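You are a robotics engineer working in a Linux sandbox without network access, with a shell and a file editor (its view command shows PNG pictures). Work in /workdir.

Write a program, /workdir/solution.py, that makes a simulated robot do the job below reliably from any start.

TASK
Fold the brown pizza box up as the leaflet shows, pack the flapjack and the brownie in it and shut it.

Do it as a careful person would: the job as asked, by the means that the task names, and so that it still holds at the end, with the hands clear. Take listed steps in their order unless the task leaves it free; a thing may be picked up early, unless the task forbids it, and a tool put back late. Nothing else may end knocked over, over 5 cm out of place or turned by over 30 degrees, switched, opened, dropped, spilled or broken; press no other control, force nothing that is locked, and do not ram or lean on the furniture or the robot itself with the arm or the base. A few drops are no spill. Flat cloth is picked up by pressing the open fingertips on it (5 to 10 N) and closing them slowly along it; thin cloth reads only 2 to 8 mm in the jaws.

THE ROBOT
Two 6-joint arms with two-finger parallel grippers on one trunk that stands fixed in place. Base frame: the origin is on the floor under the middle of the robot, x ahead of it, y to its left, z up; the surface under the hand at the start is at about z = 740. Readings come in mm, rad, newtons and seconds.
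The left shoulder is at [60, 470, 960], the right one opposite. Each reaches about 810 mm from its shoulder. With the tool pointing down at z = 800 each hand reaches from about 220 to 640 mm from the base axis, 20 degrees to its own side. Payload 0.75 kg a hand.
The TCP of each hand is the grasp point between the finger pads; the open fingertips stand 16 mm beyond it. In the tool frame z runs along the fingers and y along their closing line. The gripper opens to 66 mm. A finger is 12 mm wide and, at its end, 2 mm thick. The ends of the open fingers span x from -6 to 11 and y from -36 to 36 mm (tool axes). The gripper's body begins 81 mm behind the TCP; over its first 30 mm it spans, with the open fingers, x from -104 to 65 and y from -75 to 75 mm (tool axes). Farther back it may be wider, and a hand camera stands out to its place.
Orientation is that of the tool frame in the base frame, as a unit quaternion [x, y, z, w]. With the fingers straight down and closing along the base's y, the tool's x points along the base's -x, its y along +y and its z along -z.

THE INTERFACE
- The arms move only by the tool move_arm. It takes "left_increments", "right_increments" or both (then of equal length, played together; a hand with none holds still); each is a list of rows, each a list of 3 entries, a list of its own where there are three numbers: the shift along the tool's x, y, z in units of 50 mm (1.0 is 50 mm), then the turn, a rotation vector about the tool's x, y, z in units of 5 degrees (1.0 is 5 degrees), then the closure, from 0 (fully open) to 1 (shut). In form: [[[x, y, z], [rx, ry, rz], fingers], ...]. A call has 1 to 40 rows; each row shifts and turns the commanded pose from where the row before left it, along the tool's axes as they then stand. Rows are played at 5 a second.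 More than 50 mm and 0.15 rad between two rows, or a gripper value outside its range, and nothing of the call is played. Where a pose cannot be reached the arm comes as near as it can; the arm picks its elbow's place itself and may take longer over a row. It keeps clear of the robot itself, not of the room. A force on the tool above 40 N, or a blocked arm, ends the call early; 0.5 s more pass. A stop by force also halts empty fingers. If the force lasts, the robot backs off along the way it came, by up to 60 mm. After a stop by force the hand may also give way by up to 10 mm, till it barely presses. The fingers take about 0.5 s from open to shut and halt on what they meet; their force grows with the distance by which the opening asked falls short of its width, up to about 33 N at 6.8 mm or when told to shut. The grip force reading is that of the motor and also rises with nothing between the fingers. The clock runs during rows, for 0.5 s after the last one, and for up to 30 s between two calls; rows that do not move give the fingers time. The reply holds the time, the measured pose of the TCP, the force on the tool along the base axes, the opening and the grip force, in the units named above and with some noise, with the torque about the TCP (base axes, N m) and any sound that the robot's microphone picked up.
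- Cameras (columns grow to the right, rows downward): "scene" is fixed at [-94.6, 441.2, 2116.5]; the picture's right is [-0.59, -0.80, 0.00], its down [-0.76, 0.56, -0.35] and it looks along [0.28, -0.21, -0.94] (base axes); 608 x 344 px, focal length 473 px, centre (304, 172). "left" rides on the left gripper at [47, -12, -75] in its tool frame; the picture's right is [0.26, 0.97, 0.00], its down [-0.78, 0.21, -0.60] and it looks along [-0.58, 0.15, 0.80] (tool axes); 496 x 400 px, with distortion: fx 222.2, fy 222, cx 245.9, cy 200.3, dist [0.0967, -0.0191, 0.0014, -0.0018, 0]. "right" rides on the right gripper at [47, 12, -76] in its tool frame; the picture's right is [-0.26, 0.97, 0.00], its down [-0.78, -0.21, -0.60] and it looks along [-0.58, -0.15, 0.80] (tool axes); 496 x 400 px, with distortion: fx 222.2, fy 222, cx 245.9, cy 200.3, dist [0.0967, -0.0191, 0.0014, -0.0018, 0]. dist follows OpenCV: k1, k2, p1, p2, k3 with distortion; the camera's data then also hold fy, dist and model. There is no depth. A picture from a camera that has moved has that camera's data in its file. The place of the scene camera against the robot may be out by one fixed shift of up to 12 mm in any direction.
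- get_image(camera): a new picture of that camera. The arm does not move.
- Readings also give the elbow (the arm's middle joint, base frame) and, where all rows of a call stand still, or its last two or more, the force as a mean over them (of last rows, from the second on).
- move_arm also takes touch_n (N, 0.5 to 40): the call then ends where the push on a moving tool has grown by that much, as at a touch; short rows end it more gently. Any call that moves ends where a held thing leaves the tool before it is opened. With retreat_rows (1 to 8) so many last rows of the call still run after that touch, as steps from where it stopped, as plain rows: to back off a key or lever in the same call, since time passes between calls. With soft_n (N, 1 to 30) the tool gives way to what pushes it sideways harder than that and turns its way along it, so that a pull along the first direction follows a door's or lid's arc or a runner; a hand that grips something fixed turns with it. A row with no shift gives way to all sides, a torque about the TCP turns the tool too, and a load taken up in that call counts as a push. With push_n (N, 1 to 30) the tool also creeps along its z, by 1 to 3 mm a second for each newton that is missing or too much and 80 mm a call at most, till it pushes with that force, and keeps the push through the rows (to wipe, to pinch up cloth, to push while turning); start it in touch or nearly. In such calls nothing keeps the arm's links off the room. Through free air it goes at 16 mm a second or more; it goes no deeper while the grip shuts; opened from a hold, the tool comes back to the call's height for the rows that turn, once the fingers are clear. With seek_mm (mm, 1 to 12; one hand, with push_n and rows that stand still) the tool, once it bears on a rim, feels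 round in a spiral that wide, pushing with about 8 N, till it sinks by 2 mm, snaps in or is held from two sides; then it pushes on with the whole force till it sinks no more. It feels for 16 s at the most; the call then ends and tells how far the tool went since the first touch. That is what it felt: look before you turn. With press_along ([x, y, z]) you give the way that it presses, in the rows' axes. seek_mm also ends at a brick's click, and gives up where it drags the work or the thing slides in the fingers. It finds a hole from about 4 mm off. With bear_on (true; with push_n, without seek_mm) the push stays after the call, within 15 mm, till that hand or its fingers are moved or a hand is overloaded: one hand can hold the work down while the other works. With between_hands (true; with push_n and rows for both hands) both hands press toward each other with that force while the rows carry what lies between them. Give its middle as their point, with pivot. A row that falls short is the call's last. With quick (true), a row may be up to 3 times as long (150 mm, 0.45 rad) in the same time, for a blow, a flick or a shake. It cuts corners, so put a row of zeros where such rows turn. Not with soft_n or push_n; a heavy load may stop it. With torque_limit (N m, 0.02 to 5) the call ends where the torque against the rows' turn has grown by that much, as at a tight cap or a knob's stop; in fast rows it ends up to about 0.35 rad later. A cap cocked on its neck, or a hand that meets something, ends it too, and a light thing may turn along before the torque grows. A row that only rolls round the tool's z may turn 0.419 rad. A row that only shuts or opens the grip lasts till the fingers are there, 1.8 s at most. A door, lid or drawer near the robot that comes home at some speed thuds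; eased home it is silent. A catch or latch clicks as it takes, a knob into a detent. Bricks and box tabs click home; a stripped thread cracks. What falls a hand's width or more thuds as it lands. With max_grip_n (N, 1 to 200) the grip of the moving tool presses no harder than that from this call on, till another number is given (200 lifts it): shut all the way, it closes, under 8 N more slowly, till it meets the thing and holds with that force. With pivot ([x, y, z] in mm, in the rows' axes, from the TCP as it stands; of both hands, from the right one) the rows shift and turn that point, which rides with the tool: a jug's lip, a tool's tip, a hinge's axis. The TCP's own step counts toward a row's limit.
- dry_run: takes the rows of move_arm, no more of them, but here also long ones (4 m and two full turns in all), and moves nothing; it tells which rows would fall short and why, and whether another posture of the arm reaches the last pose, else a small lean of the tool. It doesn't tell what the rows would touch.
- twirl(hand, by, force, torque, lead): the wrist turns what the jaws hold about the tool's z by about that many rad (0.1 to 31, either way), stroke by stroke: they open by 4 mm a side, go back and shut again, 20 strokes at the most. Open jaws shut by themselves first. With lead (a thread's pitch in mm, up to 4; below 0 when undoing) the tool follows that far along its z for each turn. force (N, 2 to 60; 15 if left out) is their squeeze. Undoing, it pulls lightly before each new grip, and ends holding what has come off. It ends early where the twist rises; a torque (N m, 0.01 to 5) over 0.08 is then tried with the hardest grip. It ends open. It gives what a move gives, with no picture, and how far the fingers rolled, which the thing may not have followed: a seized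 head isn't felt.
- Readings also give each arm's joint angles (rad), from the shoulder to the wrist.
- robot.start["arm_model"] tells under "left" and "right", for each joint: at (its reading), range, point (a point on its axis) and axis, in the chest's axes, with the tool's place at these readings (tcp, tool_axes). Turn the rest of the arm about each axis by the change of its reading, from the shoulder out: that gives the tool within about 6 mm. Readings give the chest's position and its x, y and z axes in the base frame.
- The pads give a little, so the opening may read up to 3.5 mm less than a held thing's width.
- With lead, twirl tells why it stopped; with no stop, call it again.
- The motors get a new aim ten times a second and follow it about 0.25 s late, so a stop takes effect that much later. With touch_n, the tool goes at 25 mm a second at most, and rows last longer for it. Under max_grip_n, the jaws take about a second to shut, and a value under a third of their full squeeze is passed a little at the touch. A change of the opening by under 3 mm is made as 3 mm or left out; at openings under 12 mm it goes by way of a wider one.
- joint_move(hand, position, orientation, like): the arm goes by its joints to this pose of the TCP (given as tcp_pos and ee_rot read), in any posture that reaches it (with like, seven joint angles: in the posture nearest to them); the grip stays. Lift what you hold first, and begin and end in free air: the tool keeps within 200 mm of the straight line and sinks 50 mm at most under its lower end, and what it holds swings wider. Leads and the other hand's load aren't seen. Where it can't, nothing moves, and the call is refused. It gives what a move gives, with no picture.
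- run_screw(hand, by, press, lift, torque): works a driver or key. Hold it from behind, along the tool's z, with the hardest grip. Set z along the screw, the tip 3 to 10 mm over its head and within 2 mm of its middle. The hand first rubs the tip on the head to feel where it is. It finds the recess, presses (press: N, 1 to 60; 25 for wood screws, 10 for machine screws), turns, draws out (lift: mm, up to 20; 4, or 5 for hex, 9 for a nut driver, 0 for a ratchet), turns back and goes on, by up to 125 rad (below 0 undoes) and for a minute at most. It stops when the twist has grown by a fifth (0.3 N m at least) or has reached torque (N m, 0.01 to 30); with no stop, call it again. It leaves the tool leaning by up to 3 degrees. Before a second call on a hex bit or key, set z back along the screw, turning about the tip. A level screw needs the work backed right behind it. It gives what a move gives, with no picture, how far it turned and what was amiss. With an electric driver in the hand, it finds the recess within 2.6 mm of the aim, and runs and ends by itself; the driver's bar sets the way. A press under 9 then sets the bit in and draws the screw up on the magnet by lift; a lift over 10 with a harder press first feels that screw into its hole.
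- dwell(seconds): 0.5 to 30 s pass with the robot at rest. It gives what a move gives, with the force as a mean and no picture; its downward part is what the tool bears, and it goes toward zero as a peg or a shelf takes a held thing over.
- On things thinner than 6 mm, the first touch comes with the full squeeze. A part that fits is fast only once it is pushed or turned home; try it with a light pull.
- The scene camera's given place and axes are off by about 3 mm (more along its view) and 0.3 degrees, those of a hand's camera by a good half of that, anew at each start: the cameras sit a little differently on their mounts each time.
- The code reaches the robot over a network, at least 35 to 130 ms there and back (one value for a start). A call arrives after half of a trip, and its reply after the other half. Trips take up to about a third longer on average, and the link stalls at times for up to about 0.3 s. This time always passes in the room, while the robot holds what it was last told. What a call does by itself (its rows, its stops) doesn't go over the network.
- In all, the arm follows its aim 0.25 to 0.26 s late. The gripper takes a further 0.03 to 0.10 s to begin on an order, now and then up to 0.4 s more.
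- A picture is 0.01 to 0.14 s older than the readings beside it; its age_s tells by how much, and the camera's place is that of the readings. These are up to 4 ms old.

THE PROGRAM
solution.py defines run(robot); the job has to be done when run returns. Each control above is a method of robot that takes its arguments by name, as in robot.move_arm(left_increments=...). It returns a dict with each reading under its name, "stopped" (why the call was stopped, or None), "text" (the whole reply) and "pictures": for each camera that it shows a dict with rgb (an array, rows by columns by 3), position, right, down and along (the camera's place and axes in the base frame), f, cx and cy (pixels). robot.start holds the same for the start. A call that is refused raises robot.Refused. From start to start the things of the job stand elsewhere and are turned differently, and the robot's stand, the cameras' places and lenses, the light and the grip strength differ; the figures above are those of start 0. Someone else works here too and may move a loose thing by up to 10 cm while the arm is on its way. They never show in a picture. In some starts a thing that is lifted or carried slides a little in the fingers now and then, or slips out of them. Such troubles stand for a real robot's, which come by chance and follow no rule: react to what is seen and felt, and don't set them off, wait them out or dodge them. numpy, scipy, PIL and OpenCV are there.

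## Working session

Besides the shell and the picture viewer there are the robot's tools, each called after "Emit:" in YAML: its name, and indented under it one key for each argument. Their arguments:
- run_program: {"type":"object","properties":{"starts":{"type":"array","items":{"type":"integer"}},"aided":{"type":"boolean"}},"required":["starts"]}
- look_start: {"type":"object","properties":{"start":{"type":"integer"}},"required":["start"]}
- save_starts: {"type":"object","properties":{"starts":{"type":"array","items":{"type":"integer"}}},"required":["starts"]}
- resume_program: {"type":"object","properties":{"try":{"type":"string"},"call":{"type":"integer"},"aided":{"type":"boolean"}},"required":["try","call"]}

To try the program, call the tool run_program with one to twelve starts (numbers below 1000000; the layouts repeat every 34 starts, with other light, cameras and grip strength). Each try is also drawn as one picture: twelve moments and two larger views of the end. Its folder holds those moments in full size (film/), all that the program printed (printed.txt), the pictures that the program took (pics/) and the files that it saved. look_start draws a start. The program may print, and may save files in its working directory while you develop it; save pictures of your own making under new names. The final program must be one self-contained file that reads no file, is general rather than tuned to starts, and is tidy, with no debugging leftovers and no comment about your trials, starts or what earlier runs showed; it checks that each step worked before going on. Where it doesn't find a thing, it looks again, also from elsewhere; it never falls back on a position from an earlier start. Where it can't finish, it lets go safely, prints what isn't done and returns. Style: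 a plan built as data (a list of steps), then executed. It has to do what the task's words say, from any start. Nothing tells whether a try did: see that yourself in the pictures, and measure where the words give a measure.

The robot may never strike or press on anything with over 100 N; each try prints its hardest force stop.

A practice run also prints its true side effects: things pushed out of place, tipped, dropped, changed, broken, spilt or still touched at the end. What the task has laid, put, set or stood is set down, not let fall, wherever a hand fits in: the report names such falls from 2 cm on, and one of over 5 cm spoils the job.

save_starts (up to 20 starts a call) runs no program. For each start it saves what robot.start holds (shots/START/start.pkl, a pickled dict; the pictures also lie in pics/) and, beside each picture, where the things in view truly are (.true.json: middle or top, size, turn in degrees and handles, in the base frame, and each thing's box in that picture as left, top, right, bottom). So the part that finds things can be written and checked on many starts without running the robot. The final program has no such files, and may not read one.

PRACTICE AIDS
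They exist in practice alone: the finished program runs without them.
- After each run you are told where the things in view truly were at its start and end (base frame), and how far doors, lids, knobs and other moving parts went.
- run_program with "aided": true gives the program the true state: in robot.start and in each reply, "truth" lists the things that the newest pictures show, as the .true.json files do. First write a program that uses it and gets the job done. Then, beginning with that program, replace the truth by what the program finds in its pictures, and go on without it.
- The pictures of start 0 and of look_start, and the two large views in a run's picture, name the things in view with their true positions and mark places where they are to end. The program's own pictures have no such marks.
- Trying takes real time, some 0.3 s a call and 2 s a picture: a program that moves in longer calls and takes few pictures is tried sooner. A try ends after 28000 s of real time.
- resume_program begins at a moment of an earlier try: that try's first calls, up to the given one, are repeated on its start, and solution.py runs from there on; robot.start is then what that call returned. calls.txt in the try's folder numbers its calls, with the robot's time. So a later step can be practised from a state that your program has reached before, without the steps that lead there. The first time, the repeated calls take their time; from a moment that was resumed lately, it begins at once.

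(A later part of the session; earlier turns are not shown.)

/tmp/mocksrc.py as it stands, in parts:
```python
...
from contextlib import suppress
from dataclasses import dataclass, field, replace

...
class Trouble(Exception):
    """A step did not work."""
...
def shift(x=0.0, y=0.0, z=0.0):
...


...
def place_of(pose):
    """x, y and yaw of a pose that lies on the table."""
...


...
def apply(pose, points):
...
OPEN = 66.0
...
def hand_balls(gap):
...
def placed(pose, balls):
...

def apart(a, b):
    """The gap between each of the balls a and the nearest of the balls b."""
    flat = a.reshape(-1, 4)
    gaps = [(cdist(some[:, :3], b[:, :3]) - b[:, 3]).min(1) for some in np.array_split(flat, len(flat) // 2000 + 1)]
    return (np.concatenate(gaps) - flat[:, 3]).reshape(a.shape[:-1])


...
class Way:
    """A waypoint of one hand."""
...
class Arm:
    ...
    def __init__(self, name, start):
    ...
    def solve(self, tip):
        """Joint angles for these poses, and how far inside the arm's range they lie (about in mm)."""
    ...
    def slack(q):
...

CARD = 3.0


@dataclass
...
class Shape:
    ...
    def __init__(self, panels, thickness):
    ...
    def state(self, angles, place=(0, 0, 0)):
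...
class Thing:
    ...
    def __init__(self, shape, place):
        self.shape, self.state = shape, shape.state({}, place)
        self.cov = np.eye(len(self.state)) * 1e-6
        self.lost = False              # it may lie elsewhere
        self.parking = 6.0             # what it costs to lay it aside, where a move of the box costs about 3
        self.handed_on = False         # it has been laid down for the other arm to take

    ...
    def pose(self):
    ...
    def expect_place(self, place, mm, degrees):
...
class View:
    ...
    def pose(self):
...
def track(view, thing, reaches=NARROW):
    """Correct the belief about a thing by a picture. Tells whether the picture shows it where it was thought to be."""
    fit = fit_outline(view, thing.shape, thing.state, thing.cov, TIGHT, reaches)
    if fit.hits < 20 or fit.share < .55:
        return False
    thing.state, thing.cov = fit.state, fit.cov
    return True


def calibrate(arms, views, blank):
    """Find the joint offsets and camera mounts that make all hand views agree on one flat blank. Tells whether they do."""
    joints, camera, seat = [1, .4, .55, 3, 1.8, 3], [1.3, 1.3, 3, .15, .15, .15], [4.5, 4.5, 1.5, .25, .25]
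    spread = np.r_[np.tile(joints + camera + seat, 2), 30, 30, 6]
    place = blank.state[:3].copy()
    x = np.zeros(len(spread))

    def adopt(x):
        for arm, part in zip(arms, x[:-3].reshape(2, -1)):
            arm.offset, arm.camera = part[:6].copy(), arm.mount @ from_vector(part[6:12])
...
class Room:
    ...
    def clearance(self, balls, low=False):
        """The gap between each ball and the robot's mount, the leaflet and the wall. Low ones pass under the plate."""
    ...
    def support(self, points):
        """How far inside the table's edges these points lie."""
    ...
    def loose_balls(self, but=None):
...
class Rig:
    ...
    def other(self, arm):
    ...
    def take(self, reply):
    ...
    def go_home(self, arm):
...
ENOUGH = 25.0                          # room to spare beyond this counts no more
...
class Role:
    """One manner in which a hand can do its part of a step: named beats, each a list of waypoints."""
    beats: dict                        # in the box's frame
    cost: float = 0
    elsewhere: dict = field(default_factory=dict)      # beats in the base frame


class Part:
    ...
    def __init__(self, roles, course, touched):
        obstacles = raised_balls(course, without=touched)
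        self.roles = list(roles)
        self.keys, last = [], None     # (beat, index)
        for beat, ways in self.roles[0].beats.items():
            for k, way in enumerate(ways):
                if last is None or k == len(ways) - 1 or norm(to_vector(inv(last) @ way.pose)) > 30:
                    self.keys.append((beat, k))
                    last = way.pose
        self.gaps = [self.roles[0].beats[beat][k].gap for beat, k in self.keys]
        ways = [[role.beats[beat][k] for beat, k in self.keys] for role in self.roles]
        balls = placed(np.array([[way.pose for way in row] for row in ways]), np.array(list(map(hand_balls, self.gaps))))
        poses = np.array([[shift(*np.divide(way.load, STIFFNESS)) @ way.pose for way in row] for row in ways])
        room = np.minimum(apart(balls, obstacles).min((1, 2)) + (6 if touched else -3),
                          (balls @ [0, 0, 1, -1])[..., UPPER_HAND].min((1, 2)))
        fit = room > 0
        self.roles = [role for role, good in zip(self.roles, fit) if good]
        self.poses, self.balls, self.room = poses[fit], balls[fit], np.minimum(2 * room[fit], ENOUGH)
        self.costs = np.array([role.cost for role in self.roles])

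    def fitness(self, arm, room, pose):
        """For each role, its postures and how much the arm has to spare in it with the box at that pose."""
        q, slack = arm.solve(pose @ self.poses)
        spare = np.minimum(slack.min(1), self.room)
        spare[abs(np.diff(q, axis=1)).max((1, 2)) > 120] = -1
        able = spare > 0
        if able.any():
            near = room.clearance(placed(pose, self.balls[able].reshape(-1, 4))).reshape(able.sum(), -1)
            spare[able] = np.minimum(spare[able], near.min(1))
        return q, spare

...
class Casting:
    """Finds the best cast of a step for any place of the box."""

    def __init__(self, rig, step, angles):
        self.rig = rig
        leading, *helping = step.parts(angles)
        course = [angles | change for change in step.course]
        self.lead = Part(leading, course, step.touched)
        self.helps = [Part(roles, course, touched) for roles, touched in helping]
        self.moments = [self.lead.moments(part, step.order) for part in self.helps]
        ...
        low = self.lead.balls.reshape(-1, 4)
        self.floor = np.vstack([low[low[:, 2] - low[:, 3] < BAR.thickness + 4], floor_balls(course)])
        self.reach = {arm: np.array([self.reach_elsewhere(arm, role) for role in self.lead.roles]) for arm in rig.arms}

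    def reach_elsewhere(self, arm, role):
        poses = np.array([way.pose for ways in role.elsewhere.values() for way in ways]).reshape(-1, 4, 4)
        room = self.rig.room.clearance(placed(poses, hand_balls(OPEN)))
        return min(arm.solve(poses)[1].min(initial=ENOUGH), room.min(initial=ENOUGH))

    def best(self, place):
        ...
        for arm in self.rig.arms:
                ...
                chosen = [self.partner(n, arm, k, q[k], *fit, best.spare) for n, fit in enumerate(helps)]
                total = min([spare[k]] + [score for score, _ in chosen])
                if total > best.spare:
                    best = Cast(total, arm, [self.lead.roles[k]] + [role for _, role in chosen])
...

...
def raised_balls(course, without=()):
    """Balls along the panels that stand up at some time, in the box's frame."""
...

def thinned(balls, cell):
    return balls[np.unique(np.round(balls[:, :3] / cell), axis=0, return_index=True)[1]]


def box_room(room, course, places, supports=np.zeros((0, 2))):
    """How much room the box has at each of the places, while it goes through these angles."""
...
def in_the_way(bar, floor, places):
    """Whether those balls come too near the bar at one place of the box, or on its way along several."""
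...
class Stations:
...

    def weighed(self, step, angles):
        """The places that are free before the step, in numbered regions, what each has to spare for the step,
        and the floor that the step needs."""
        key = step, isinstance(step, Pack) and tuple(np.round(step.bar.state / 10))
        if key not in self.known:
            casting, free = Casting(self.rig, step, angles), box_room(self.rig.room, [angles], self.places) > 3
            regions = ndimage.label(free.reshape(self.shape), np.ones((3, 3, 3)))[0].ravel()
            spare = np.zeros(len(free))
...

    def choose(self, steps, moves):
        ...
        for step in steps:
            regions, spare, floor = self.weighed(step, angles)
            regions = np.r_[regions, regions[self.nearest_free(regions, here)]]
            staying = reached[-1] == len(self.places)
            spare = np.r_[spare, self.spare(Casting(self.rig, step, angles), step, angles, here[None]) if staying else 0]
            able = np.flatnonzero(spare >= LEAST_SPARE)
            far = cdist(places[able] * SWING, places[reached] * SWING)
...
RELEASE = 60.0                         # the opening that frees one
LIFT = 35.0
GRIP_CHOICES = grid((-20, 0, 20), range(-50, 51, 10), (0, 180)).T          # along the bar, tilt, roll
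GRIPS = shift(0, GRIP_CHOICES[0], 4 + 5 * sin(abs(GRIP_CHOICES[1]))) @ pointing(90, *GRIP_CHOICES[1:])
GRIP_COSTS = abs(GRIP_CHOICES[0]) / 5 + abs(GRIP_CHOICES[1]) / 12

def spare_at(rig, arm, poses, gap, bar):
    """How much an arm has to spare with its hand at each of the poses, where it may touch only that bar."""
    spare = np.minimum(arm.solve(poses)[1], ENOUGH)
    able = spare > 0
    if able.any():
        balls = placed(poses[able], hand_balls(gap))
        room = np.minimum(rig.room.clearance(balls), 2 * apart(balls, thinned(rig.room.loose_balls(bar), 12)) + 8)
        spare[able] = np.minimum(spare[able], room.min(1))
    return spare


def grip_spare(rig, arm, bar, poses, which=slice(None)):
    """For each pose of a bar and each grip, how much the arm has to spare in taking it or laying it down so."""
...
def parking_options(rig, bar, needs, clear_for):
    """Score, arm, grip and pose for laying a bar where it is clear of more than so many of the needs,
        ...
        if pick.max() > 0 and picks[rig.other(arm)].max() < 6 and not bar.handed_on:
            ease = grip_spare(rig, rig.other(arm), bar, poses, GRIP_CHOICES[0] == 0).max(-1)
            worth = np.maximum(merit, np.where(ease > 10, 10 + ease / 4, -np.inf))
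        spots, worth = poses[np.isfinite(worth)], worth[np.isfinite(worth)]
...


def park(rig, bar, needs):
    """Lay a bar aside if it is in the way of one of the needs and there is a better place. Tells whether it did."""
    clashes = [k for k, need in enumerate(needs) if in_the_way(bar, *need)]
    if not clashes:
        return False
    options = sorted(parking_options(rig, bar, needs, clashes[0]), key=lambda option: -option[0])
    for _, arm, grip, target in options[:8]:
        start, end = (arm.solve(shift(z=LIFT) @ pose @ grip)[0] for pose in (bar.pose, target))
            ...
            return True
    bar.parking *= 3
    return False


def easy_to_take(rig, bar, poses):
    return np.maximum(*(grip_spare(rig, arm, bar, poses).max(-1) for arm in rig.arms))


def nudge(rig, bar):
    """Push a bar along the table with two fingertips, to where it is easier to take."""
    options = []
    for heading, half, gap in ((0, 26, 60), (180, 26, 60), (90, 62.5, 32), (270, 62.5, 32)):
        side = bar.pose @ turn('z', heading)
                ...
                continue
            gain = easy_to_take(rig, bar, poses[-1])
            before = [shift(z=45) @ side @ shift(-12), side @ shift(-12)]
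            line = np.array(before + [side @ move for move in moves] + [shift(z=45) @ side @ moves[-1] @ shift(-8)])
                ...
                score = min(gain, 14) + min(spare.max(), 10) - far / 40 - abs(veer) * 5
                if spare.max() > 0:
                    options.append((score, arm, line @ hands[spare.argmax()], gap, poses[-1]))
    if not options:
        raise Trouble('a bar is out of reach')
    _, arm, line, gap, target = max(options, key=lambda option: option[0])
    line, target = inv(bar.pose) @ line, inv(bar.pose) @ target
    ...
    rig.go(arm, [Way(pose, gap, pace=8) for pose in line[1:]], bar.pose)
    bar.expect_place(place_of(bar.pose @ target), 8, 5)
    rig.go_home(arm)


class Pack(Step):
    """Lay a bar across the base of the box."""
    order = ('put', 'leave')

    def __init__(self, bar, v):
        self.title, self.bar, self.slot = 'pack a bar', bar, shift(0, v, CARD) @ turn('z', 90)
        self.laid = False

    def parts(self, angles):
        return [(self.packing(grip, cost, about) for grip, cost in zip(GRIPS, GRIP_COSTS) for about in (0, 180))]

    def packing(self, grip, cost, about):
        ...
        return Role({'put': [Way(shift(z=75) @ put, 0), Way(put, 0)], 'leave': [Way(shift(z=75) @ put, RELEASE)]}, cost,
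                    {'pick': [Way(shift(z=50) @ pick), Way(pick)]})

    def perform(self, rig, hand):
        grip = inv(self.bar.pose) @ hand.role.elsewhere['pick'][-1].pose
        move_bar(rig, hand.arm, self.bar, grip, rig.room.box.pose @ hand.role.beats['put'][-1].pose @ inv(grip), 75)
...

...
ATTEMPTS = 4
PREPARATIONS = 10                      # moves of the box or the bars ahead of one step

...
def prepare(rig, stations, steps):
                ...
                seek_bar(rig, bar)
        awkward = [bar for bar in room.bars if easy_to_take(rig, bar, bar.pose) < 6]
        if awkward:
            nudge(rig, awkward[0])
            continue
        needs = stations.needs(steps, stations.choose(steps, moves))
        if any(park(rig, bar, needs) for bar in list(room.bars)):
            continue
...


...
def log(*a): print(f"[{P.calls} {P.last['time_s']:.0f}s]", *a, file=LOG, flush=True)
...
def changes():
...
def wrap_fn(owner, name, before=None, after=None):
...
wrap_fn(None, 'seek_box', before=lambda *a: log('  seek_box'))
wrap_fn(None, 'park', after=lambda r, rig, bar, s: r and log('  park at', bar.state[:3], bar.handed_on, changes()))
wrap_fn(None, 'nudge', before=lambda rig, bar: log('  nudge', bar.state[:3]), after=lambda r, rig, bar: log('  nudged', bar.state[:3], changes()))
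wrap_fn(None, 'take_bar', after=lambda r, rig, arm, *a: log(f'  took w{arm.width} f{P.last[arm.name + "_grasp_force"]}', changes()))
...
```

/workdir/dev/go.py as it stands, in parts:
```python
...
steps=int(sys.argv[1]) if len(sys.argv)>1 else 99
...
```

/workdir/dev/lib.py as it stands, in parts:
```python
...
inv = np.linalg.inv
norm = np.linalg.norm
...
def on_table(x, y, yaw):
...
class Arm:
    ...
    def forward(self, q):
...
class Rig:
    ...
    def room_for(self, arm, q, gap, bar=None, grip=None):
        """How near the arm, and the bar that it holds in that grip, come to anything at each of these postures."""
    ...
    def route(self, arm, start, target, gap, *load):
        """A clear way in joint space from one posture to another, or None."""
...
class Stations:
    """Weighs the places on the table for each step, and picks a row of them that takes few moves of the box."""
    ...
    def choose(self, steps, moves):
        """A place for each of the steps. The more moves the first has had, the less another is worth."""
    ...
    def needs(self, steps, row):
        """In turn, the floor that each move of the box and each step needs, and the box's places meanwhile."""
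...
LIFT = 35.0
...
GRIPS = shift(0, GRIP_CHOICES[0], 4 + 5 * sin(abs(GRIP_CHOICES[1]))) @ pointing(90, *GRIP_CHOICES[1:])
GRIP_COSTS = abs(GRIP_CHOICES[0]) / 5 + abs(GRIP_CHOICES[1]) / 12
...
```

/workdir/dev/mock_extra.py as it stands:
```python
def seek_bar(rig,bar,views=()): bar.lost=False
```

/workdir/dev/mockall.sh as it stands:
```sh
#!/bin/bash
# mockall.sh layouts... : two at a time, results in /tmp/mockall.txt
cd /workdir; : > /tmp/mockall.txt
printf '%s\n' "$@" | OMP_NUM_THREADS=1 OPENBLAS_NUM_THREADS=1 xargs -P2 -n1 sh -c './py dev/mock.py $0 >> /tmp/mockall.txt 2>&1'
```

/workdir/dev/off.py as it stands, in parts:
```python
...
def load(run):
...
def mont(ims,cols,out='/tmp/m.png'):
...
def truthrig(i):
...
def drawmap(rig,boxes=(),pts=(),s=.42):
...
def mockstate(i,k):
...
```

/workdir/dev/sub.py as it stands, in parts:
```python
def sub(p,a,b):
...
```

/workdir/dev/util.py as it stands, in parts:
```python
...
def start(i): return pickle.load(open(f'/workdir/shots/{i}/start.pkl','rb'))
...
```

View /tmp/m.png

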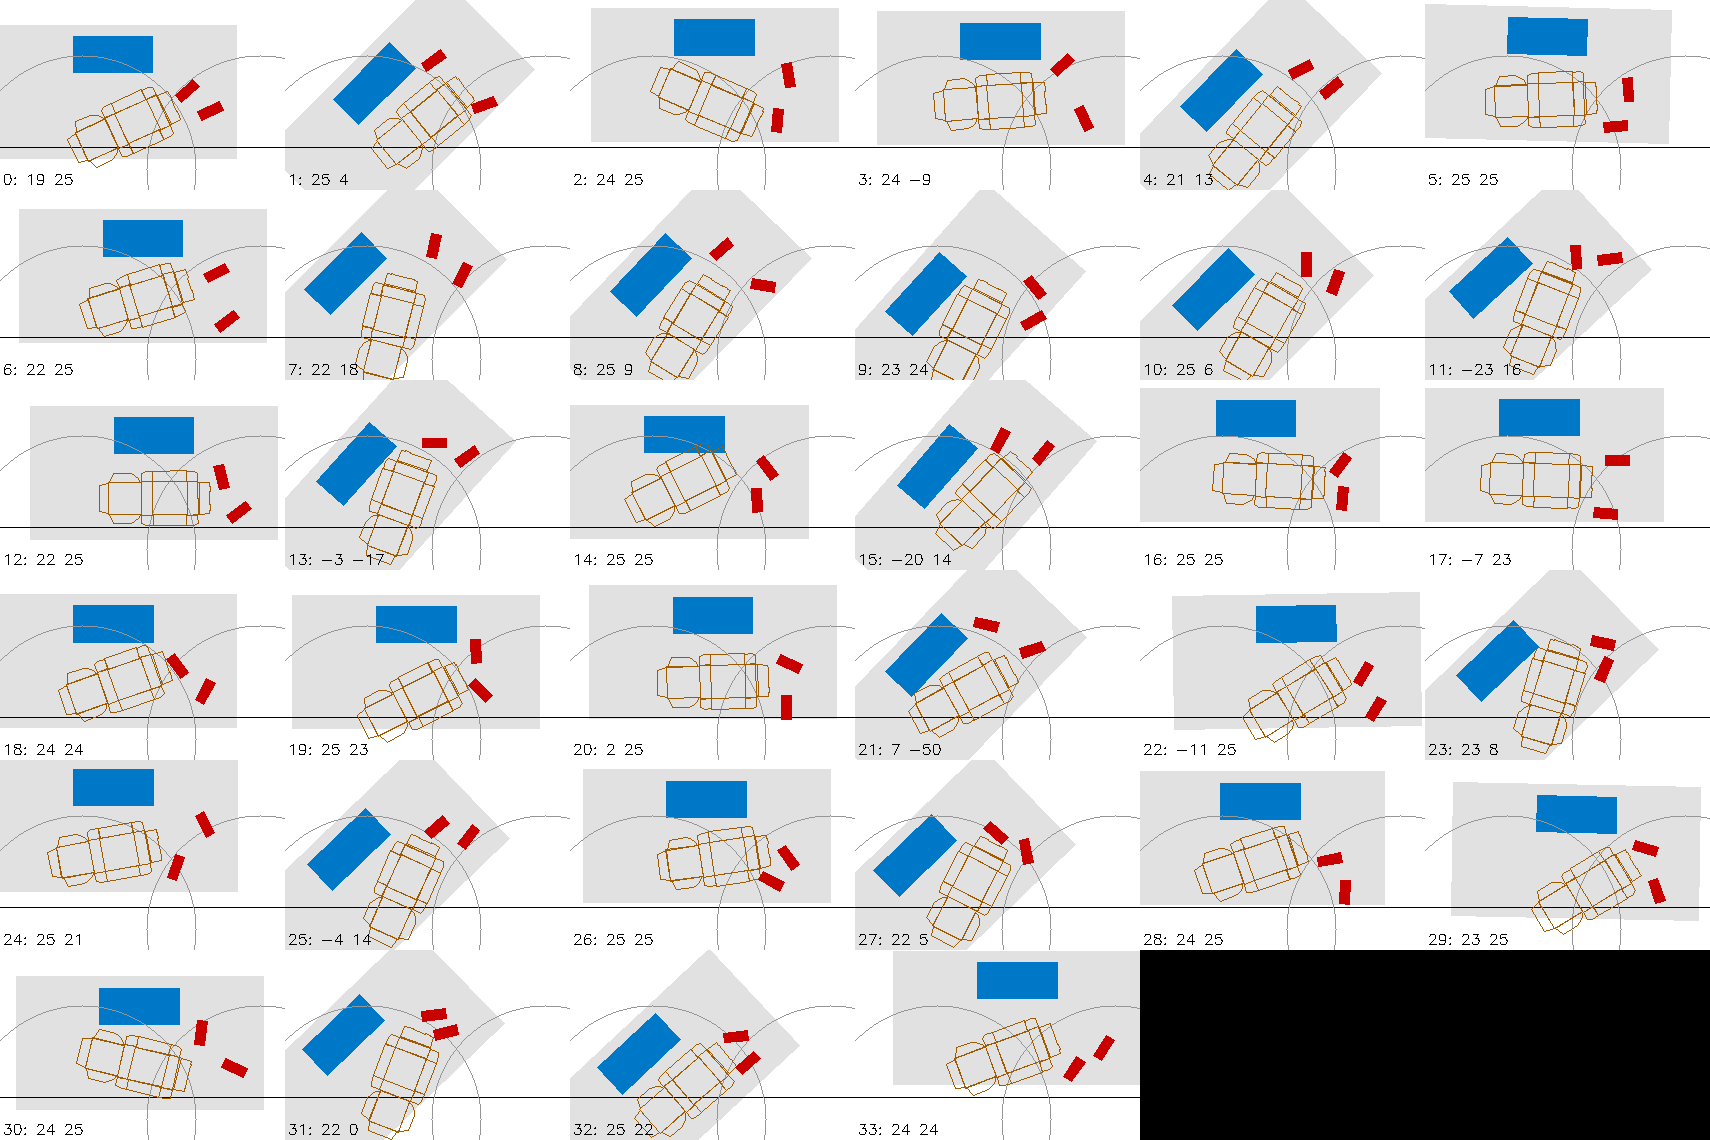

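```bash
cd /workdir; cat > /tmp/e.py <<'E'
from sub import sub
# support under low fingertips
sub('f_roles.py',"""        self.costs = np.array([role.cost for role in self.roles])
""","""        self.costs = np.array([role.cost for role in self.roles])
        self.presses = [k for k, way in enumerate(ways[0]) if way.load[2] < 0 and way.pose[2, 3] < 15]
""")
sub('f_roles.py',"""        spare = np.minimum(slack.min(1), self.room)
""","""        supported = room.support(apply(pose, self.balls[:, self.presses, 0, :3])).min(1, initial=np.inf) - 12
        spare = np.min([slack.min(1), self.room, supported], 0)
""")
sub('f_roles.py',"""    def __init__(self, rig, step, angles):
        self.rig = rig
""","""    def __init__(self, rig, step, angles, now=True):
        self.rig = rig
""")
sub('f_roles.py',"""        self.reach = {arm: np.array([self.reach_elsewhere(arm, role) for role in self.lead.roles]) for arm in rig.arms}

    def reach_elsewhere(self, arm, role):
        poses = np.array([way.pose for ways in role.elsewhere.values() for way in ways]).reshape(-1, 4, 4)
        room = self.rig.room.clearance(placed(poses, hand_balls(OPEN)))
        return min(arm.solve(poses)[1].min(initial=ENOUGH), room.min(initial=ENOUGH))
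""","""        self.raised = thinned(raised_balls(course), 16)
        picks = np.array([role.pick * now for role in self.lead.roles]).reshape(len(self.lead.roles), -1, 4, 4)
        self.picking = placed(picks, hand_balls(OPEN)).reshape(len(picks), -1, 4)
        room = rig.room.clearance(self.picking).min(1, initial=ENOUGH)
        self.reach = {arm: np.minimum(arm.solve(picks)[1].min(1, initial=ENOUGH), room) for arm in rig.arms}
""")
sub('f_roles.py',"""                total = min([spare[k]] + [score for score, _ in chosen])
""","""                picking = 2 * apart(self.picking[k], placed(pose, self.raised)).min(initial=ENOUGH)
                total = min([spare[k], picking] + [score for score, _ in chosen])
""")
sub('f_roles.py',"""    elsewhere: dict = field(default_factory=dict)      # beats in the base frame
""","""    pick: tuple = ()                   # poses in the base frame by which the hand first takes a bar
""")
sub('a_geometry.py',"dataclass, field, replace","dataclass, replace")
sub('h_plan.py',"""def thinned(balls, cell):
    return balls[np.unique(np.round(balls[:, :3] / cell), axis=0, return_index=True)[1]]


""","")
sub('b_arm.py',"""def apart(a, b):""","""def thinned(balls, cell):
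    return balls[np.unique(np.round(balls[:, :3] / cell), axis=0, return_index=True)[1]]


def apart(a, b):""")
sub('h_plan.py',"""    def weighed(self, step, angles):""","""    def weighed(self, step, angles, now=False):""")
sub('h_plan.py',"""        key = step, isinstance(step, Pack) and tuple(np.round(step.bar.state / 10))
        if key not in self.known:
            casting, free = Casting(self.rig, step, angles), box_room(self.rig.room, [angles], self.places) > 3
""","""        key = step, now and isinstance(step, Pack) and tuple(np.round(step.bar.state / 5))
        if key not in self.known:
            casting, free = Casting(self.rig, step, angles, now), box_room(self.rig.room, [angles], self.places) > 3
""")
sub('h_plan.py',"""            regions, spare, floor = self.weighed(step, angles)
""","""            regions, spare, floor = self.weighed(step, angles, not history)
""")
sub('h_plan.py',"""            spare = np.r_[spare, self.spare(Casting(self.rig, step, angles), step, angles, here[None]) if staying else 0]
""","""            spare = np.r_[spare, self.spare(Casting(self.rig, step, angles, not history), step, angles, here[None])
                          if staying else 0]
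""")
sub('k_bars.py',"""cost,
                    {'pick': [Way(shift(z=50) @ pick), Way(pick)]})""","""cost,
                    (shift(z=50) @ pick, pick))""")
sub('k_bars.py',"""hand.role.elsewhere['pick'][-1].pose""","""hand.role.pick[-1]""")
sub('k_bars.py','''def spare_at(rig, arm, poses, gap, bar):
    """How much an arm has to spare with its hand at each of the poses, where it may touch only that bar."""
    spare = np.minimum(arm.solve(poses)[1], ENOUGH)
    able = spare > 0
    if able.any():
        balls = placed(poses[able], hand_balls(gap))
        room = np.minimum(rig.room.clearance(balls), 2 * apart(balls, thinned(rig.room.loose_balls(bar), 12)) + 8)
        spare[able] = np.minimum(spare[able], room.min(1))
    return spare
''','''def spare_at(rig, arm, poses, gap, bar):
    """How much an arm has to spare with its hand at each of the poses, where it may touch only that bar.
    With no bar given, the loose things do not count."""
    spare = np.minimum(arm.solve(poses)[1], ENOUGH)
    able = spare > 0
    if able.any():
        balls = placed(poses[able], hand_balls(gap))
        loose = 2 * apart(balls, thinned(rig.room.loose_balls(bar), 12)) + 8 if bar else np.inf
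        spare[able] = np.minimum(spare[able], np.minimum(rig.room.clearance(balls), loose).min(1))
    return spare
''')
sub('k_bars.py','''    """Lay a bar aside if it is in the way of one of the needs and there is a better place. Tells whether it did."""
    clashes = [k for k, need in enumerate(needs) if in_the_way(bar, *need)]
    if not clashes:
        return False
    options = sorted(parking_options(rig, bar, needs, clashes[0]), key=lambda option: -option[0])
''','''    """Lay a bar aside where it is in the way of the needs later, or not at all. Tells whether there was such a place."""
    clash = next(k for k, need in enumerate(needs) if in_the_way(bar, *need))
    options = sorted(parking_options(rig, bar, needs, clash), key=lambda option: -option[0])
''')
sub('k_bars.py','''    bar.parking *= 3
    return False


def easy_to_take(rig, bar, poses):
    return np.maximum(*(grip_spare(rig, arm, bar, poses).max(-1) for arm in rig.arms))


def nudge(rig, bar):
    """Push a bar along the table with two fingertips, to where it is easier to take."""
    options = []
''','''    return False


def ease(rig, pose):
    """How much an arm has to spare in reaching for a bar that lies there."""
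    return max(grip_spare(rig, arm, None, pose).max() for arm in rig.arms)


def nudge(rig, bar):
    """Push a bar that is hard to reach along the table with two fingertips. Tells whether that was of use."""
    options, now = [], ease(rig, bar.pose)
    if now > HANDY:
        return False
''')
sub('k_bars.py',"gain = easy_to_take(rig, bar, poses[-1])\n","gain = ease(rig, poses[-1])\n")
sub('k_bars.py',"if spare.max() > 0:\n                    options","if spare.max() > 0 and gain > now + 8:\n                    options")
sub('k_bars.py',"""        raise Trouble('a bar is out of reach')
""","""        return False
""")
sub('k_bars.py',"""    bar.expect_place(place_of(bar.pose @ target), 8, 5)
    rig.go_home(arm)
""","""    bar.expect_place(place_of(bar.pose @ target), 8, 5)
    rig.go_home(arm)
    return True


def make_way(rig, bar, needs):
    \"\"\"Do what can be done about a bar that is in the way of a need. Tells whether to choose the box's places anew.\"\"\"
    if not any(in_the_way(bar, *need) for need in needs):
        return False
    if park(rig, bar, needs) or bar.parking > PARKING and nudge(rig, bar):
        bar.parking = PARKING
        return True
    bar.parking *= 3
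    return bar.parking < 30 * PARKING
""")
sub('k_bars.py',"""            ease = grip_spare(rig, rig.other(arm), bar, poses, GRIP_CHOICES[0] == 0).max(-1)
            worth = np.maximum(merit, np.where(ease > 10, 10 + ease / 4, -np.inf))""","""            onward = grip_spare(rig, rig.other(arm), bar, poses, GRIP_CHOICES[0] == 0).max(-1)
            worth = np.maximum(merit, np.where(onward > 10, 10 + onward / 4, -np.inf))""")
sub('k_bars.py',"LIFT = 35.0\n","LIFT = 35.0\nHANDY = 6.0                            # with this much to spare, a bar is within reach\n")
sub('c_box.py',"self.parking = 6.0             # what it costs to lay it aside, where a move of the box costs about 3","self.parking = PARKING")
sub('c_box.py',"CARD = 3.0\n","CARD = 3.0\nPARKING = 6.0                          # what it costs to lay a bar aside, where a move of the box costs about 3\n")
sub('l_run.py',"""        awkward = [bar for bar in room.bars if easy_to_take(rig, bar, bar.pose) < 6]
        if awkward:
            nudge(rig, awkward[0])
            continue
""","""        if isinstance(steps[0], Pack) and nudge(rig, steps[0].bar):
            continue
""")
sub('l_run.py',"if any(park(rig, bar, needs) for bar in list(room.bars)):","if any(make_way(rig, bar, needs) for bar in room.bars):")
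sub('l_run.py',"PREPARATIONS = 10 ","PREPARATIONS = 20 ")
sub('/workdir/dev/tail.py',"wrap_fn(None, 'nudge', before=lambda rig, bar: log('  nudge', bar.state[:3]), after=lambda r, rig, bar: log('  nudged', bar.state[:3], changes()))","wrap_fn(None, 'nudge', after=lambda r, rig, bar: r and log('  nudge to', bar.state[:3], changes()))")
sub('/workdir/dev/tail.py',"r and log('  park at', bar.state[:3], bar.handed_on, changes()))","log('  park at' if r else '  cannot-park', bar.state[:3], bar.handed_on, changes()))")
E
./py /tmp/e.py; python3 dev/go.py 99 0; cp solution.py /tmp/mocksrc.py; time SRC=/tmp/mocksrc.py dev/mockall.sh 32 1 3 11 4 8; cut -c1-200 /tmp/mockall.txt
```

```text
Still running in the background as job /tmp/bash_jobs.1000/640343d101a2 (pid 10038).
```

```bash
cd /workdir; cut -c1-200 /tmp/mockall.txt; cut -c1-150 /tmp/mock/32/log.txt | head -40; top -bn1 | head -12
```

```text
fold up the left wall: a bar is in the way
fold up the left wall: a bar is in the way
fold up the left wall: a bar is in the way
fold up the left wall: a bar is in the way
1 FAIL cpu 61 robot 141s calls 54 slide 1 park 1 nudge 0 TROUBLE 4
     [41 110s]   TROUBLE in prepare: a bar is in the way 
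     [44 118s]   TROUBLE in prepare: a bar is in the way 
     [47 126s]   TROUBLE in prepare: a bar is in the way 
     FAILED Traceback (most recent call last):
  File "<string>", line 113, in run
  File "<string>", line 2238, in carry_out
sol.Trouble: could not fold up the left wall

[54 141s] end 

32 done cpu 80 robot 1037s calls 371 slide 7 park 2 nudge 0 TROUBLE 0
3 done cpu 135 robot 949s calls 326 slide 4 park 0 nudge 1 TROUBLE 0
fold up the right wall: a bar is in the way
fold up the right wall: a bar is in the way
fold up the right wall: a bar is in the way
fold up the right wall: a bar is in the way
11 FAIL cpu 273 robot 19s calls 15 slide 0 park 0 nudge 0 TROUBLE 4
     [2 3s]   TROUBLE in prepare: a bar is in the way 
     [5 7s]   TROUBLE in prepare: a bar is in the way 
     [8 11s]   TROUBLE in prepare: a bar is in the way 
     FAILED Traceback (most recent call last):
  File "<string>", line 113, in run
  File "<string>", line 2238, in carry_out
sol.Trouble: could not fold up the right wall

[15 19s] end 

fold up the right wall: a bar is in the way
fold up the right wall: a bar is in the way
fold up the right wall: a bar is in the way
fold up the right wall: a bar is in the way
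8 FAIL cpu 304 robot 42s calls 26 slide 0 park 1 nudge 0 TROUBLE 4
     [13 25s]   TROUBLE in prepare: a bar is in the way 
     [16 29s]   TROUBLE in prepare: a bar is in the way 
     [19 33s]   TROUBLE in prepare: a bar is in the way 
     FAILED Traceback (most recent call last):
  File "<string>", line 113, in run
  File "<string>", line 2238, in carry_out
sol.Trouble: could not fold up the right wall

[26 42s] end 

[2 3s] survey [263. 238.  41.]  [array([ 357.,  -34., -137.]), array([ 496.,   30., -174.])] 
[2 3s] == 0 fold up the right wall
[7 13s]   took w51 f0 
[12 21s]   laid 
[13 25s]   park at [ 650.  230. -120.] False 
[18 34s]   took w51 f0 
[23 42s]   laid 
[24 46s]   park at [ 680.  320. -120.] False 
[24 46s]   slide [263. 238.  41.] -> [420.   0.  25.]
[28 63s]   slid to [420.   0.  25.] 
[32 74s]   inspect [423.   2.  25.]  | 
[32 74s]   cast left spare 15 at [423.   2.  25.]
[52 135s]   inspect [423.   2.  25.] RS=89 rb=-30 rf=-30 | 
[52 135s] == 1 fold up the left wall
[52 135s]   slide [423.   2.  25.] -> [460. -60.  25.]
[57 147s]   slid to [460. -60.  25.] 
[61 159s]   inspect [462. -62.  23.] RS=89 rb=-30 rf=-30 | 
[61 159s]   cast right spare 9 at [462. -62.  23.]
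[81 216s]   inspect [462. -62.  23.] RS=89 rb=-30 rf=-30 LS=89 lb=-30 lf=-30 | 
[81 216s] == 2 fold in the right front ear
[81 216s]   slide [462. -62.  23.] -> [420. -60.   9.]
[86 227s]   slid to [420. -60.   9.] 
[90 238s]   inspect [425. -59.   7.] RS=89 rb=-30 rf=-30 LS=89 lb=-30 lf=-30 | 
[90 238s]   cast right spare 17 at [425. -59.   7.]
[108 294s]   inspect [425. -59.   7.] RS=90 rb=-30 rf=88 LS=89 lb=-30 lf=-30 | 
[108 294s] == 3 fold in the left front ear
[108 294s]   cast right spare 19 at [425. -59.   7.]
[126 351s]   inspect [425. -59.   7.] RS=90 rb=-30 rf=88 LS=90 lb=-30 lf=88 | 
[126 351s] == 4 fold in the right back ear
[126 351s]   slide [425. -59.   7.] -> [400. -30.  17.]
[131 361s]   slid to [400. -30.  17.] 
[135 373s]   inspect [397. -32.  17.] RS=90 rb=-30 rf=88 LS=90 lb=-30 lf=88 | 
[135 373s]   cast left spare 20 at [397. -32.  17.]
[153 428s]   inspect [397. -32.  17.] RS=90 rb=88 rf=88 LS=90 lb=-30 lf=88 | 
[153 428s] == 5 fold in the left back ear
[153 428s]   cast right spare 16 at [397. -32.  17.]
[171 484s]   inspect [397. -32.  17.] RS=90 rb=88 rf=88 LS=90 lb=88 lf=88 | 
[171 484s] == 6 fold up the front wall
[171 484s]   cast right spare 7 at [397. -32.  17.]
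[192 542s]   inspect [397. -32.  17.] FW=48 RS=90 rb=88 rf=88 LS=90 lb=88 lf=88 | 
top - 13:35:45 up  8:36,  0 users,  load average: 2.08, 1.90, 1.73
Tasks: 85 total, 2 running, 83 sleep, 0 d-sleep, 0 stopped, 0 zombie
%Cpu(s): 51.2 us,  0.0 sy,  0.0 ni, 48.8 id,  0.0 wa,  0.0 hi,  0.0 si,  0.0 st 
MiB Mem :   3984.7 total,   3434.3 free,    428.1 used,    345.9 buff/cache     
MiB Swap:      0.0 total,      0.0 free,      0.0 used.   3556.7 avail Mem 

  PID USER      PR  NI    VIRT    RES    SHR S  %CPU  %MEM     TIME+ COMMAND
10060 agent     20   0  445944 132364  56884 R  99.0   3.2   7:36.79 python3.13
  439 root      20   0   41232  24476   5044 S   4.9   0.6   2:58.68 python3.13
    1 root      10 -10   65928  14088  10128 S   0.0   0.3   1:26.93 process_a+
    2 root      20   0       0      0      0 S   0.0   0.0   0:00.00 kthreadd
    3 root      20   0       0      0      0 S   0.0   0.0   0:00.00 pool_work+
```

```bash
cd /workdir; pkill -f mock.py; cat > dev/dbgpark.py <<'E'
from off import *
ims=[]
for spec in sys.argv[1:]:
    i,k=map(int,spec.split(':'))
    import os
    rig,plan=mockstate(i,k)
    for b in rig.room.bars: b.parking=PARKING
    st=Stations(rig);t=time.time();row=st.choose(plan,0);needs=st.needs(plan,row)
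    print(i,'row',[tuple(map(int,p)) for n,p in enumerate(row) if n==0 or not np.allclose(p,row[n-1])],f'{time.time()-t:.0f}s')
    pts=[(apply(on_table(*p),f[:,:3]),(200,200,120)) for f,pl in needs for p in pl[::3]]
    pts+=[(apply(on_table(*p),f[:,:3]),(0,160,0)) for f,pl in needs[:2] for p in pl[::3]]
    for b in rig.room.bars:
        cl=[n for n,need in enumerate(needs) if in_the_way(b,*need)]
        print('  bar',b.state[:3],'clash',cl,'pick',[int(grip_spare(rig,a,b,b.pose).max()) for a in rig.arms],'ease',int(ease(rig,b.pose)))
        if cl:
            t=time.time();op=sorted(parking_options(rig,b,needs,cl[0]),key=lambda o:-o[0]);print('   options',len(op),f'{time.time()-t:.1f}s')
            for s,arm,grip,target in op[:8]:
                t=time.time();a,e=(arm.solve(shift(z=LIFT)@p@grip)[0] for p in (b.pose,target))
                r=rig.route(arm,a,e,0,b,grip) is not None
                print(f'    {s:.0f}',arm.name,place_of(target),r,f'{time.time()-t:.1f}s')
                if r: break
            if op: pts.append((np.array([o[3][:3,3] for o in op]),(255,0,255)))
    ims.append(drawmap(rig,pts=pts,s=.45))
mont(ims,2)
E
timeout 550 ./py dev/dbgpark.py 11:0 8:0 1:1 4:0; tail -5 /tmp/mock/4/log.txt | cut -c1-150
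```

```text
11 row [(460, 60, 52), (500, 0, 20), (500, -90, -11), (460, 0, 28), (640, 120, 92), (380, 90, 12)] 50s
  bar [589. -71.   7.] clash [0, 1, 3, 5, 6, 7, 8, 9, 10, 11, 12] pick [-39, -23] ease -23
   options 0 0.4s
  bar [598. 106. -87.] clash [0, 1, 3, 4, 5, 6, 12, 13, 14, 15, 16] pick [15, -77] ease 15
   options 60 1.0s
    26 left [290. 800. -90.] False 4.4s
    26 left [290. 800. -90.] False 4.4s
    26 left [290. 800. -90.] False 4.3s
    26 left [290. 800. -90.] False 3.9s
    26 left [290. 800. -90.] False 4.0s
    26 left [290. 800. -90.] False 4.1s
    26 left [260. 800. -90.] False 4.2s
    26 left [260. 800. -90.] False 4.3s
8 row [(460, -30, 42), (500, -30, 26), (380, 0, 2), (420, 0, 26), (680, -90, 74), (400, 30, 2)] 50s
  bar [ 451. -115.  170.] clash [0, 1, 3, 5, 7, 8, 9, 10, 11, 13, 14, 15, 17, 18, 19, 20] pick [-16, 25] ease 25
   options 140 1.0s
    15 right [410. -40. 180.] True 0.0s
  bar [641. 104.  41.] clash [] pick [9, -216] ease 9
1 row [(460, -60, 23), (400, -60, 15), (420, -30, 23), (360, -30, 7), (660, -90, 79), (380, 0, 0)] 44s
  bar [ 560. -280. -150.] clash [0, 1, 2, 3, 4, 5, 6, 7] pick [-124, 25] ease 25
   options 0 0.4s
  bar [634. 119.  34.] clash [] pick [4, -209] ease 4
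4 row [(360, 60, 34), (480, -60, 34), (400, -60, 10), (420, -30, 26), (400, -60, 2), (460, -120, 10), (320, 60, 10)] 46s
  bar [ 490. -105. -140.] clash [0, 1, 3, 4, 5, 7, 8, 9, 10, 11, 12, 14, 15, 16] pick [-3, 20] ease 20
   options 152 1.1s
    15 right [ 410.  -40. -150.] True 0.0s
  bar [586.  55.  27.] clash [13] pick [13, -116] ease 13
   options 24 0.5s
    26 left [260. 710.  30.] False 3.8s
    26 left [230. 710.  30.] False 3.7s
    25 left [260. 710.  30.] False 3.8s
    25 left [230. 710.  30.] False 3.7s
    24 left [260. 710.  30.] False 3.8s
    24 left [230. 710.  30.] False 3.6s
    23 left [230. 650. -30.] False 3.7s
    23 left [200. 740. -90.] False 3.8s
[16 28s]   cannot-park [ 410.  -40. -150.] True 
[16 28s]   cannot-park [586.  55.  27.] False 
[16 28s]   slide [278. 249.  52.] -> [300. 210.  59.]
[20 38s]   slid to [300. 210.  59.] 
[24 46s]   inspect [302. 205.  59.]  | 
```

View /tmp/m.png

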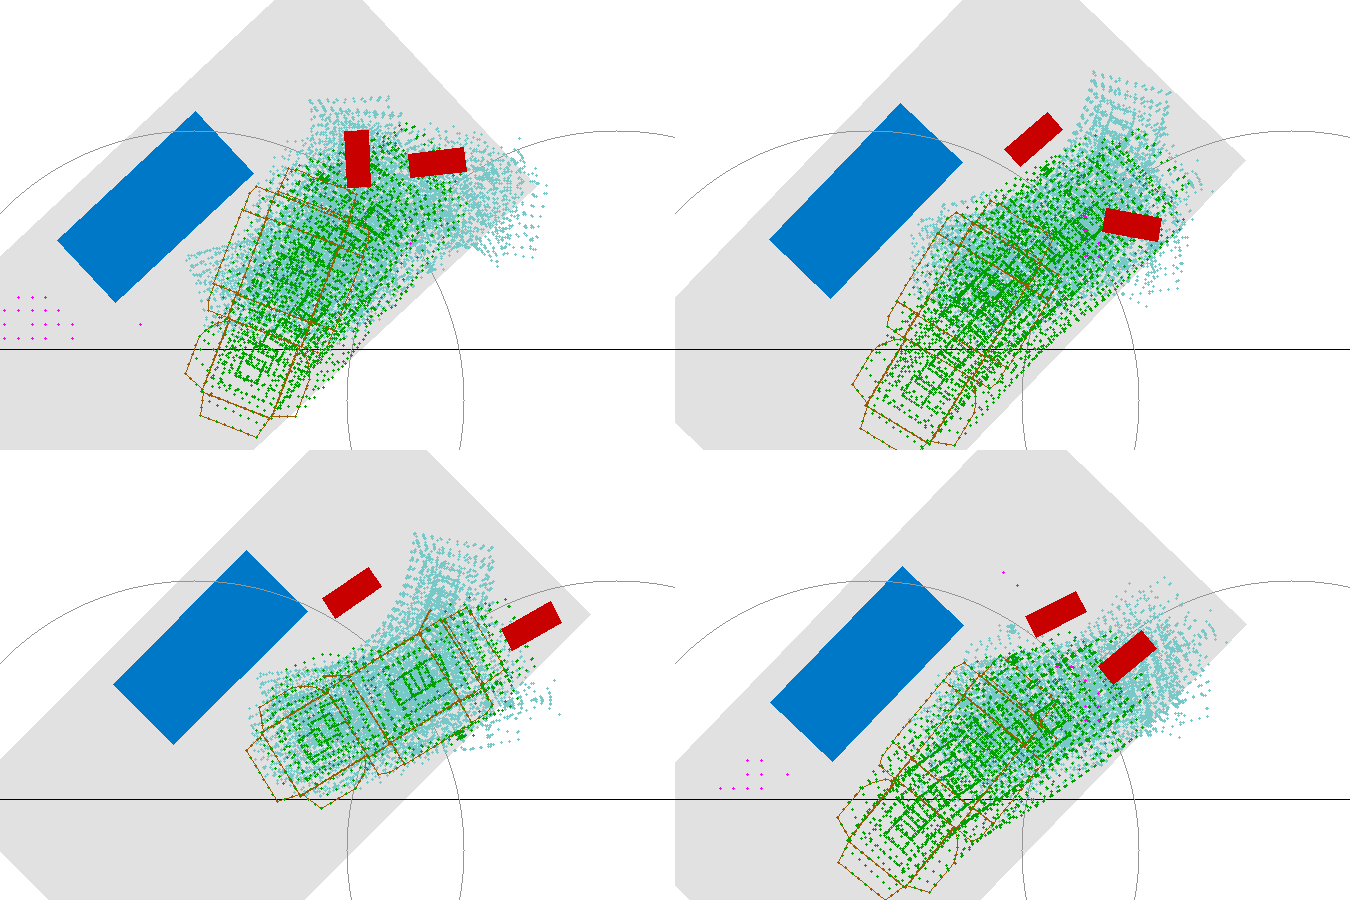

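```bash
cd /workdir; cat > /tmp/a.py <<'E'
from off import *
rig=truthrig(11);b=rig.room.bars[0];print(b.state[:3]);arm=rig.arms[1];print(arm.shoulder,arm.hand[:3,3],arm.upper,arm.fore)
for k in np.flatnonzero((GRIP_CHOICES[0]==-20)&(GRIP_CHOICES[1]>=30)):
    q,s=arm.solve(b.pose@GRIPS[k]);w=(b.pose@GRIPS[k]@inv(arm.hand))[:3,3]
    print(GRIP_CHOICES[:,k],q,s,w,norm(w-arm.shoulder),GRIP_COSTS[k])
arm=rig.arms[0]
for P in ([-25,95,0,85],[-45,110,0,100],[-55,115,0,110],[-40,125,0,90],[-30,125,0,80]):
    q=np.array([[a,*P,0] for a in range(-40,70,10)],float)
    print(P,arm.forward(q[4])[:3,3],rig.room_for(arm,q,0,b,GRIPS[33]).astype(int),arm.solve(arm.forward(q[4]))[1])
E
./py /tmp/a.py
```

```text
[589. -71.   7.]
[  60. -470.  960.] [  5.    0.  215.7] 305.8098428762554 299.98578299646135
[-20.  30.   0.] [ 26.9  81.1  11.2  28.7  78.2 -73.7] -26.10260838263946 [ 604.1 -193.6  935.8] 610.7227361444706 6.5
[-20.  30. 180.] [ 26.2  81.5  11.2  28.9  78.1 105.4] -27.06582675839013 [ 605.1 -202.2  930.8] 608.0468192151856 6.5
[-20.  40.   0.] [ 24.1  76.6  24.2  40.6  70.8 -83.8] -17.181667437997618 [ 607.9 -224.7  915.6] 601.9304124288161 7.333333333333334
[-20.  40. 180.] [23.4 75.9 26.8 41.1 69.8 94.3] -15.875587734215088 [ 608.8 -232.3  909.2] 600.2353002200767 7.333333333333334
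[-20.  50.   0.] [ 21.6  75.8  30.8  52.9  68.4 -93.9] -15.539844809281448 [ 611.2 -251.6  890.3] 596.9390307867502 8.166666666666668
[-20.  50. 180.] [21.  76.2 31.5 53.2 68.2 84.8] -16.354190607585338 [ 612.  -258.   882.6] 596.3065789226378 8.166666666666668
[-25, 95, 0, 85] [ 355.8  470.  1162. ] [134 134 134 134 134 134 134 134 134 134 134] 39.078381238573115
[-45, 110, 0, 100] [ 212.9  470.  1131.3] [100 100 100 100 100 100 100 100 100 100 100] -68.15632045188713
[-55, 115, 0, 110] [ 140.7  470.  1117.4] [92 92 92 92 92 92 92 92 92 92 92] -121.80987622297081
[-40, 125, 0, 90] [ 225.5  470.  1038.8] [19 19 19 19 19 19 19 19 19 19 19] -18.38028303133035
[-30, 125, 0, 80] [ 274.2  470.  1008. ] [48 48 48 48 48 48 48 48 48 48 48] 30.414517055417605
```

```bash
cd /workdir; cut -c1-130 /tmp/mock/1/log.txt | head -24; cat > /tmp/a.py <<'E'
from off import *
s=util.start(11);m=s['arm_model']['right'];print(np.degrees(m['range']),np.degrees(m['at']))
E
./py /tmp/a.py
```

```text
[2 5s] survey [353. 118.  39.]  [array([ 399., -146., -160.]), array([634., 119.,  34.])] 
[2 5s] == 0 fold up the right wall
[7 14s]   took w51 f0 
[12 21s]   laid 
[13 25s]   park at [ 560. -280. -150.] True 
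[13 25s]   cannot-park [ 560. -280. -150.] True 
[13 25s]   cannot-park [ 560. -280. -150.] True 
[13 25s]   cannot-park [ 560. -280. -150.] True 
[13 25s]   cannot-park [ 560. -280. -150.] True 
[13 25s]   slide [353. 118.  39.] -> [420.   0.  31.]
[17 37s]   slid to [420.   0.  31.] 
[21 49s]   inspect [421.   2.  32.]  | 
[21 49s]   cannot-park [ 560. -280. -150.] True 
[21 49s]   cast left spare 19 at [421.   2.  32.]
[41 110s]   inspect [421.   2.  32.] RS=89 rb=-30 rf=-30 | 
[41 110s] == 1 fold up the left wall
[41 110s]   cannot-park [ 560. -280. -150.] True 
[41 110s]   TROUBLE in prepare: a bar is in the way 
[44 118s]   inspect [417.   5.  32.] RS=89 rb=-30 rf=-30 | 
[44 118s]   cannot-park [ 560. -280. -150.] True 
[44 118s]   TROUBLE in prepare: a bar is in the way 
[47 126s]   inspect [416.   7.  32.] RS=89 rb=-30 rf=-30 | 
[47 126s]   cannot-park [ 560. -280. -150.] True 
[47 126s]   TROUBLE in prepare: a bar is in the way 
[[-175.  175.]
 [-104.   70.]
 [   0.    0.]
 [   2.  178.]
 [-175.  175.]
 [-105.  126.]
 [-175.  175.]] [-22.7   6.    0.  107.5  -0.   68.1 -22.7]
```

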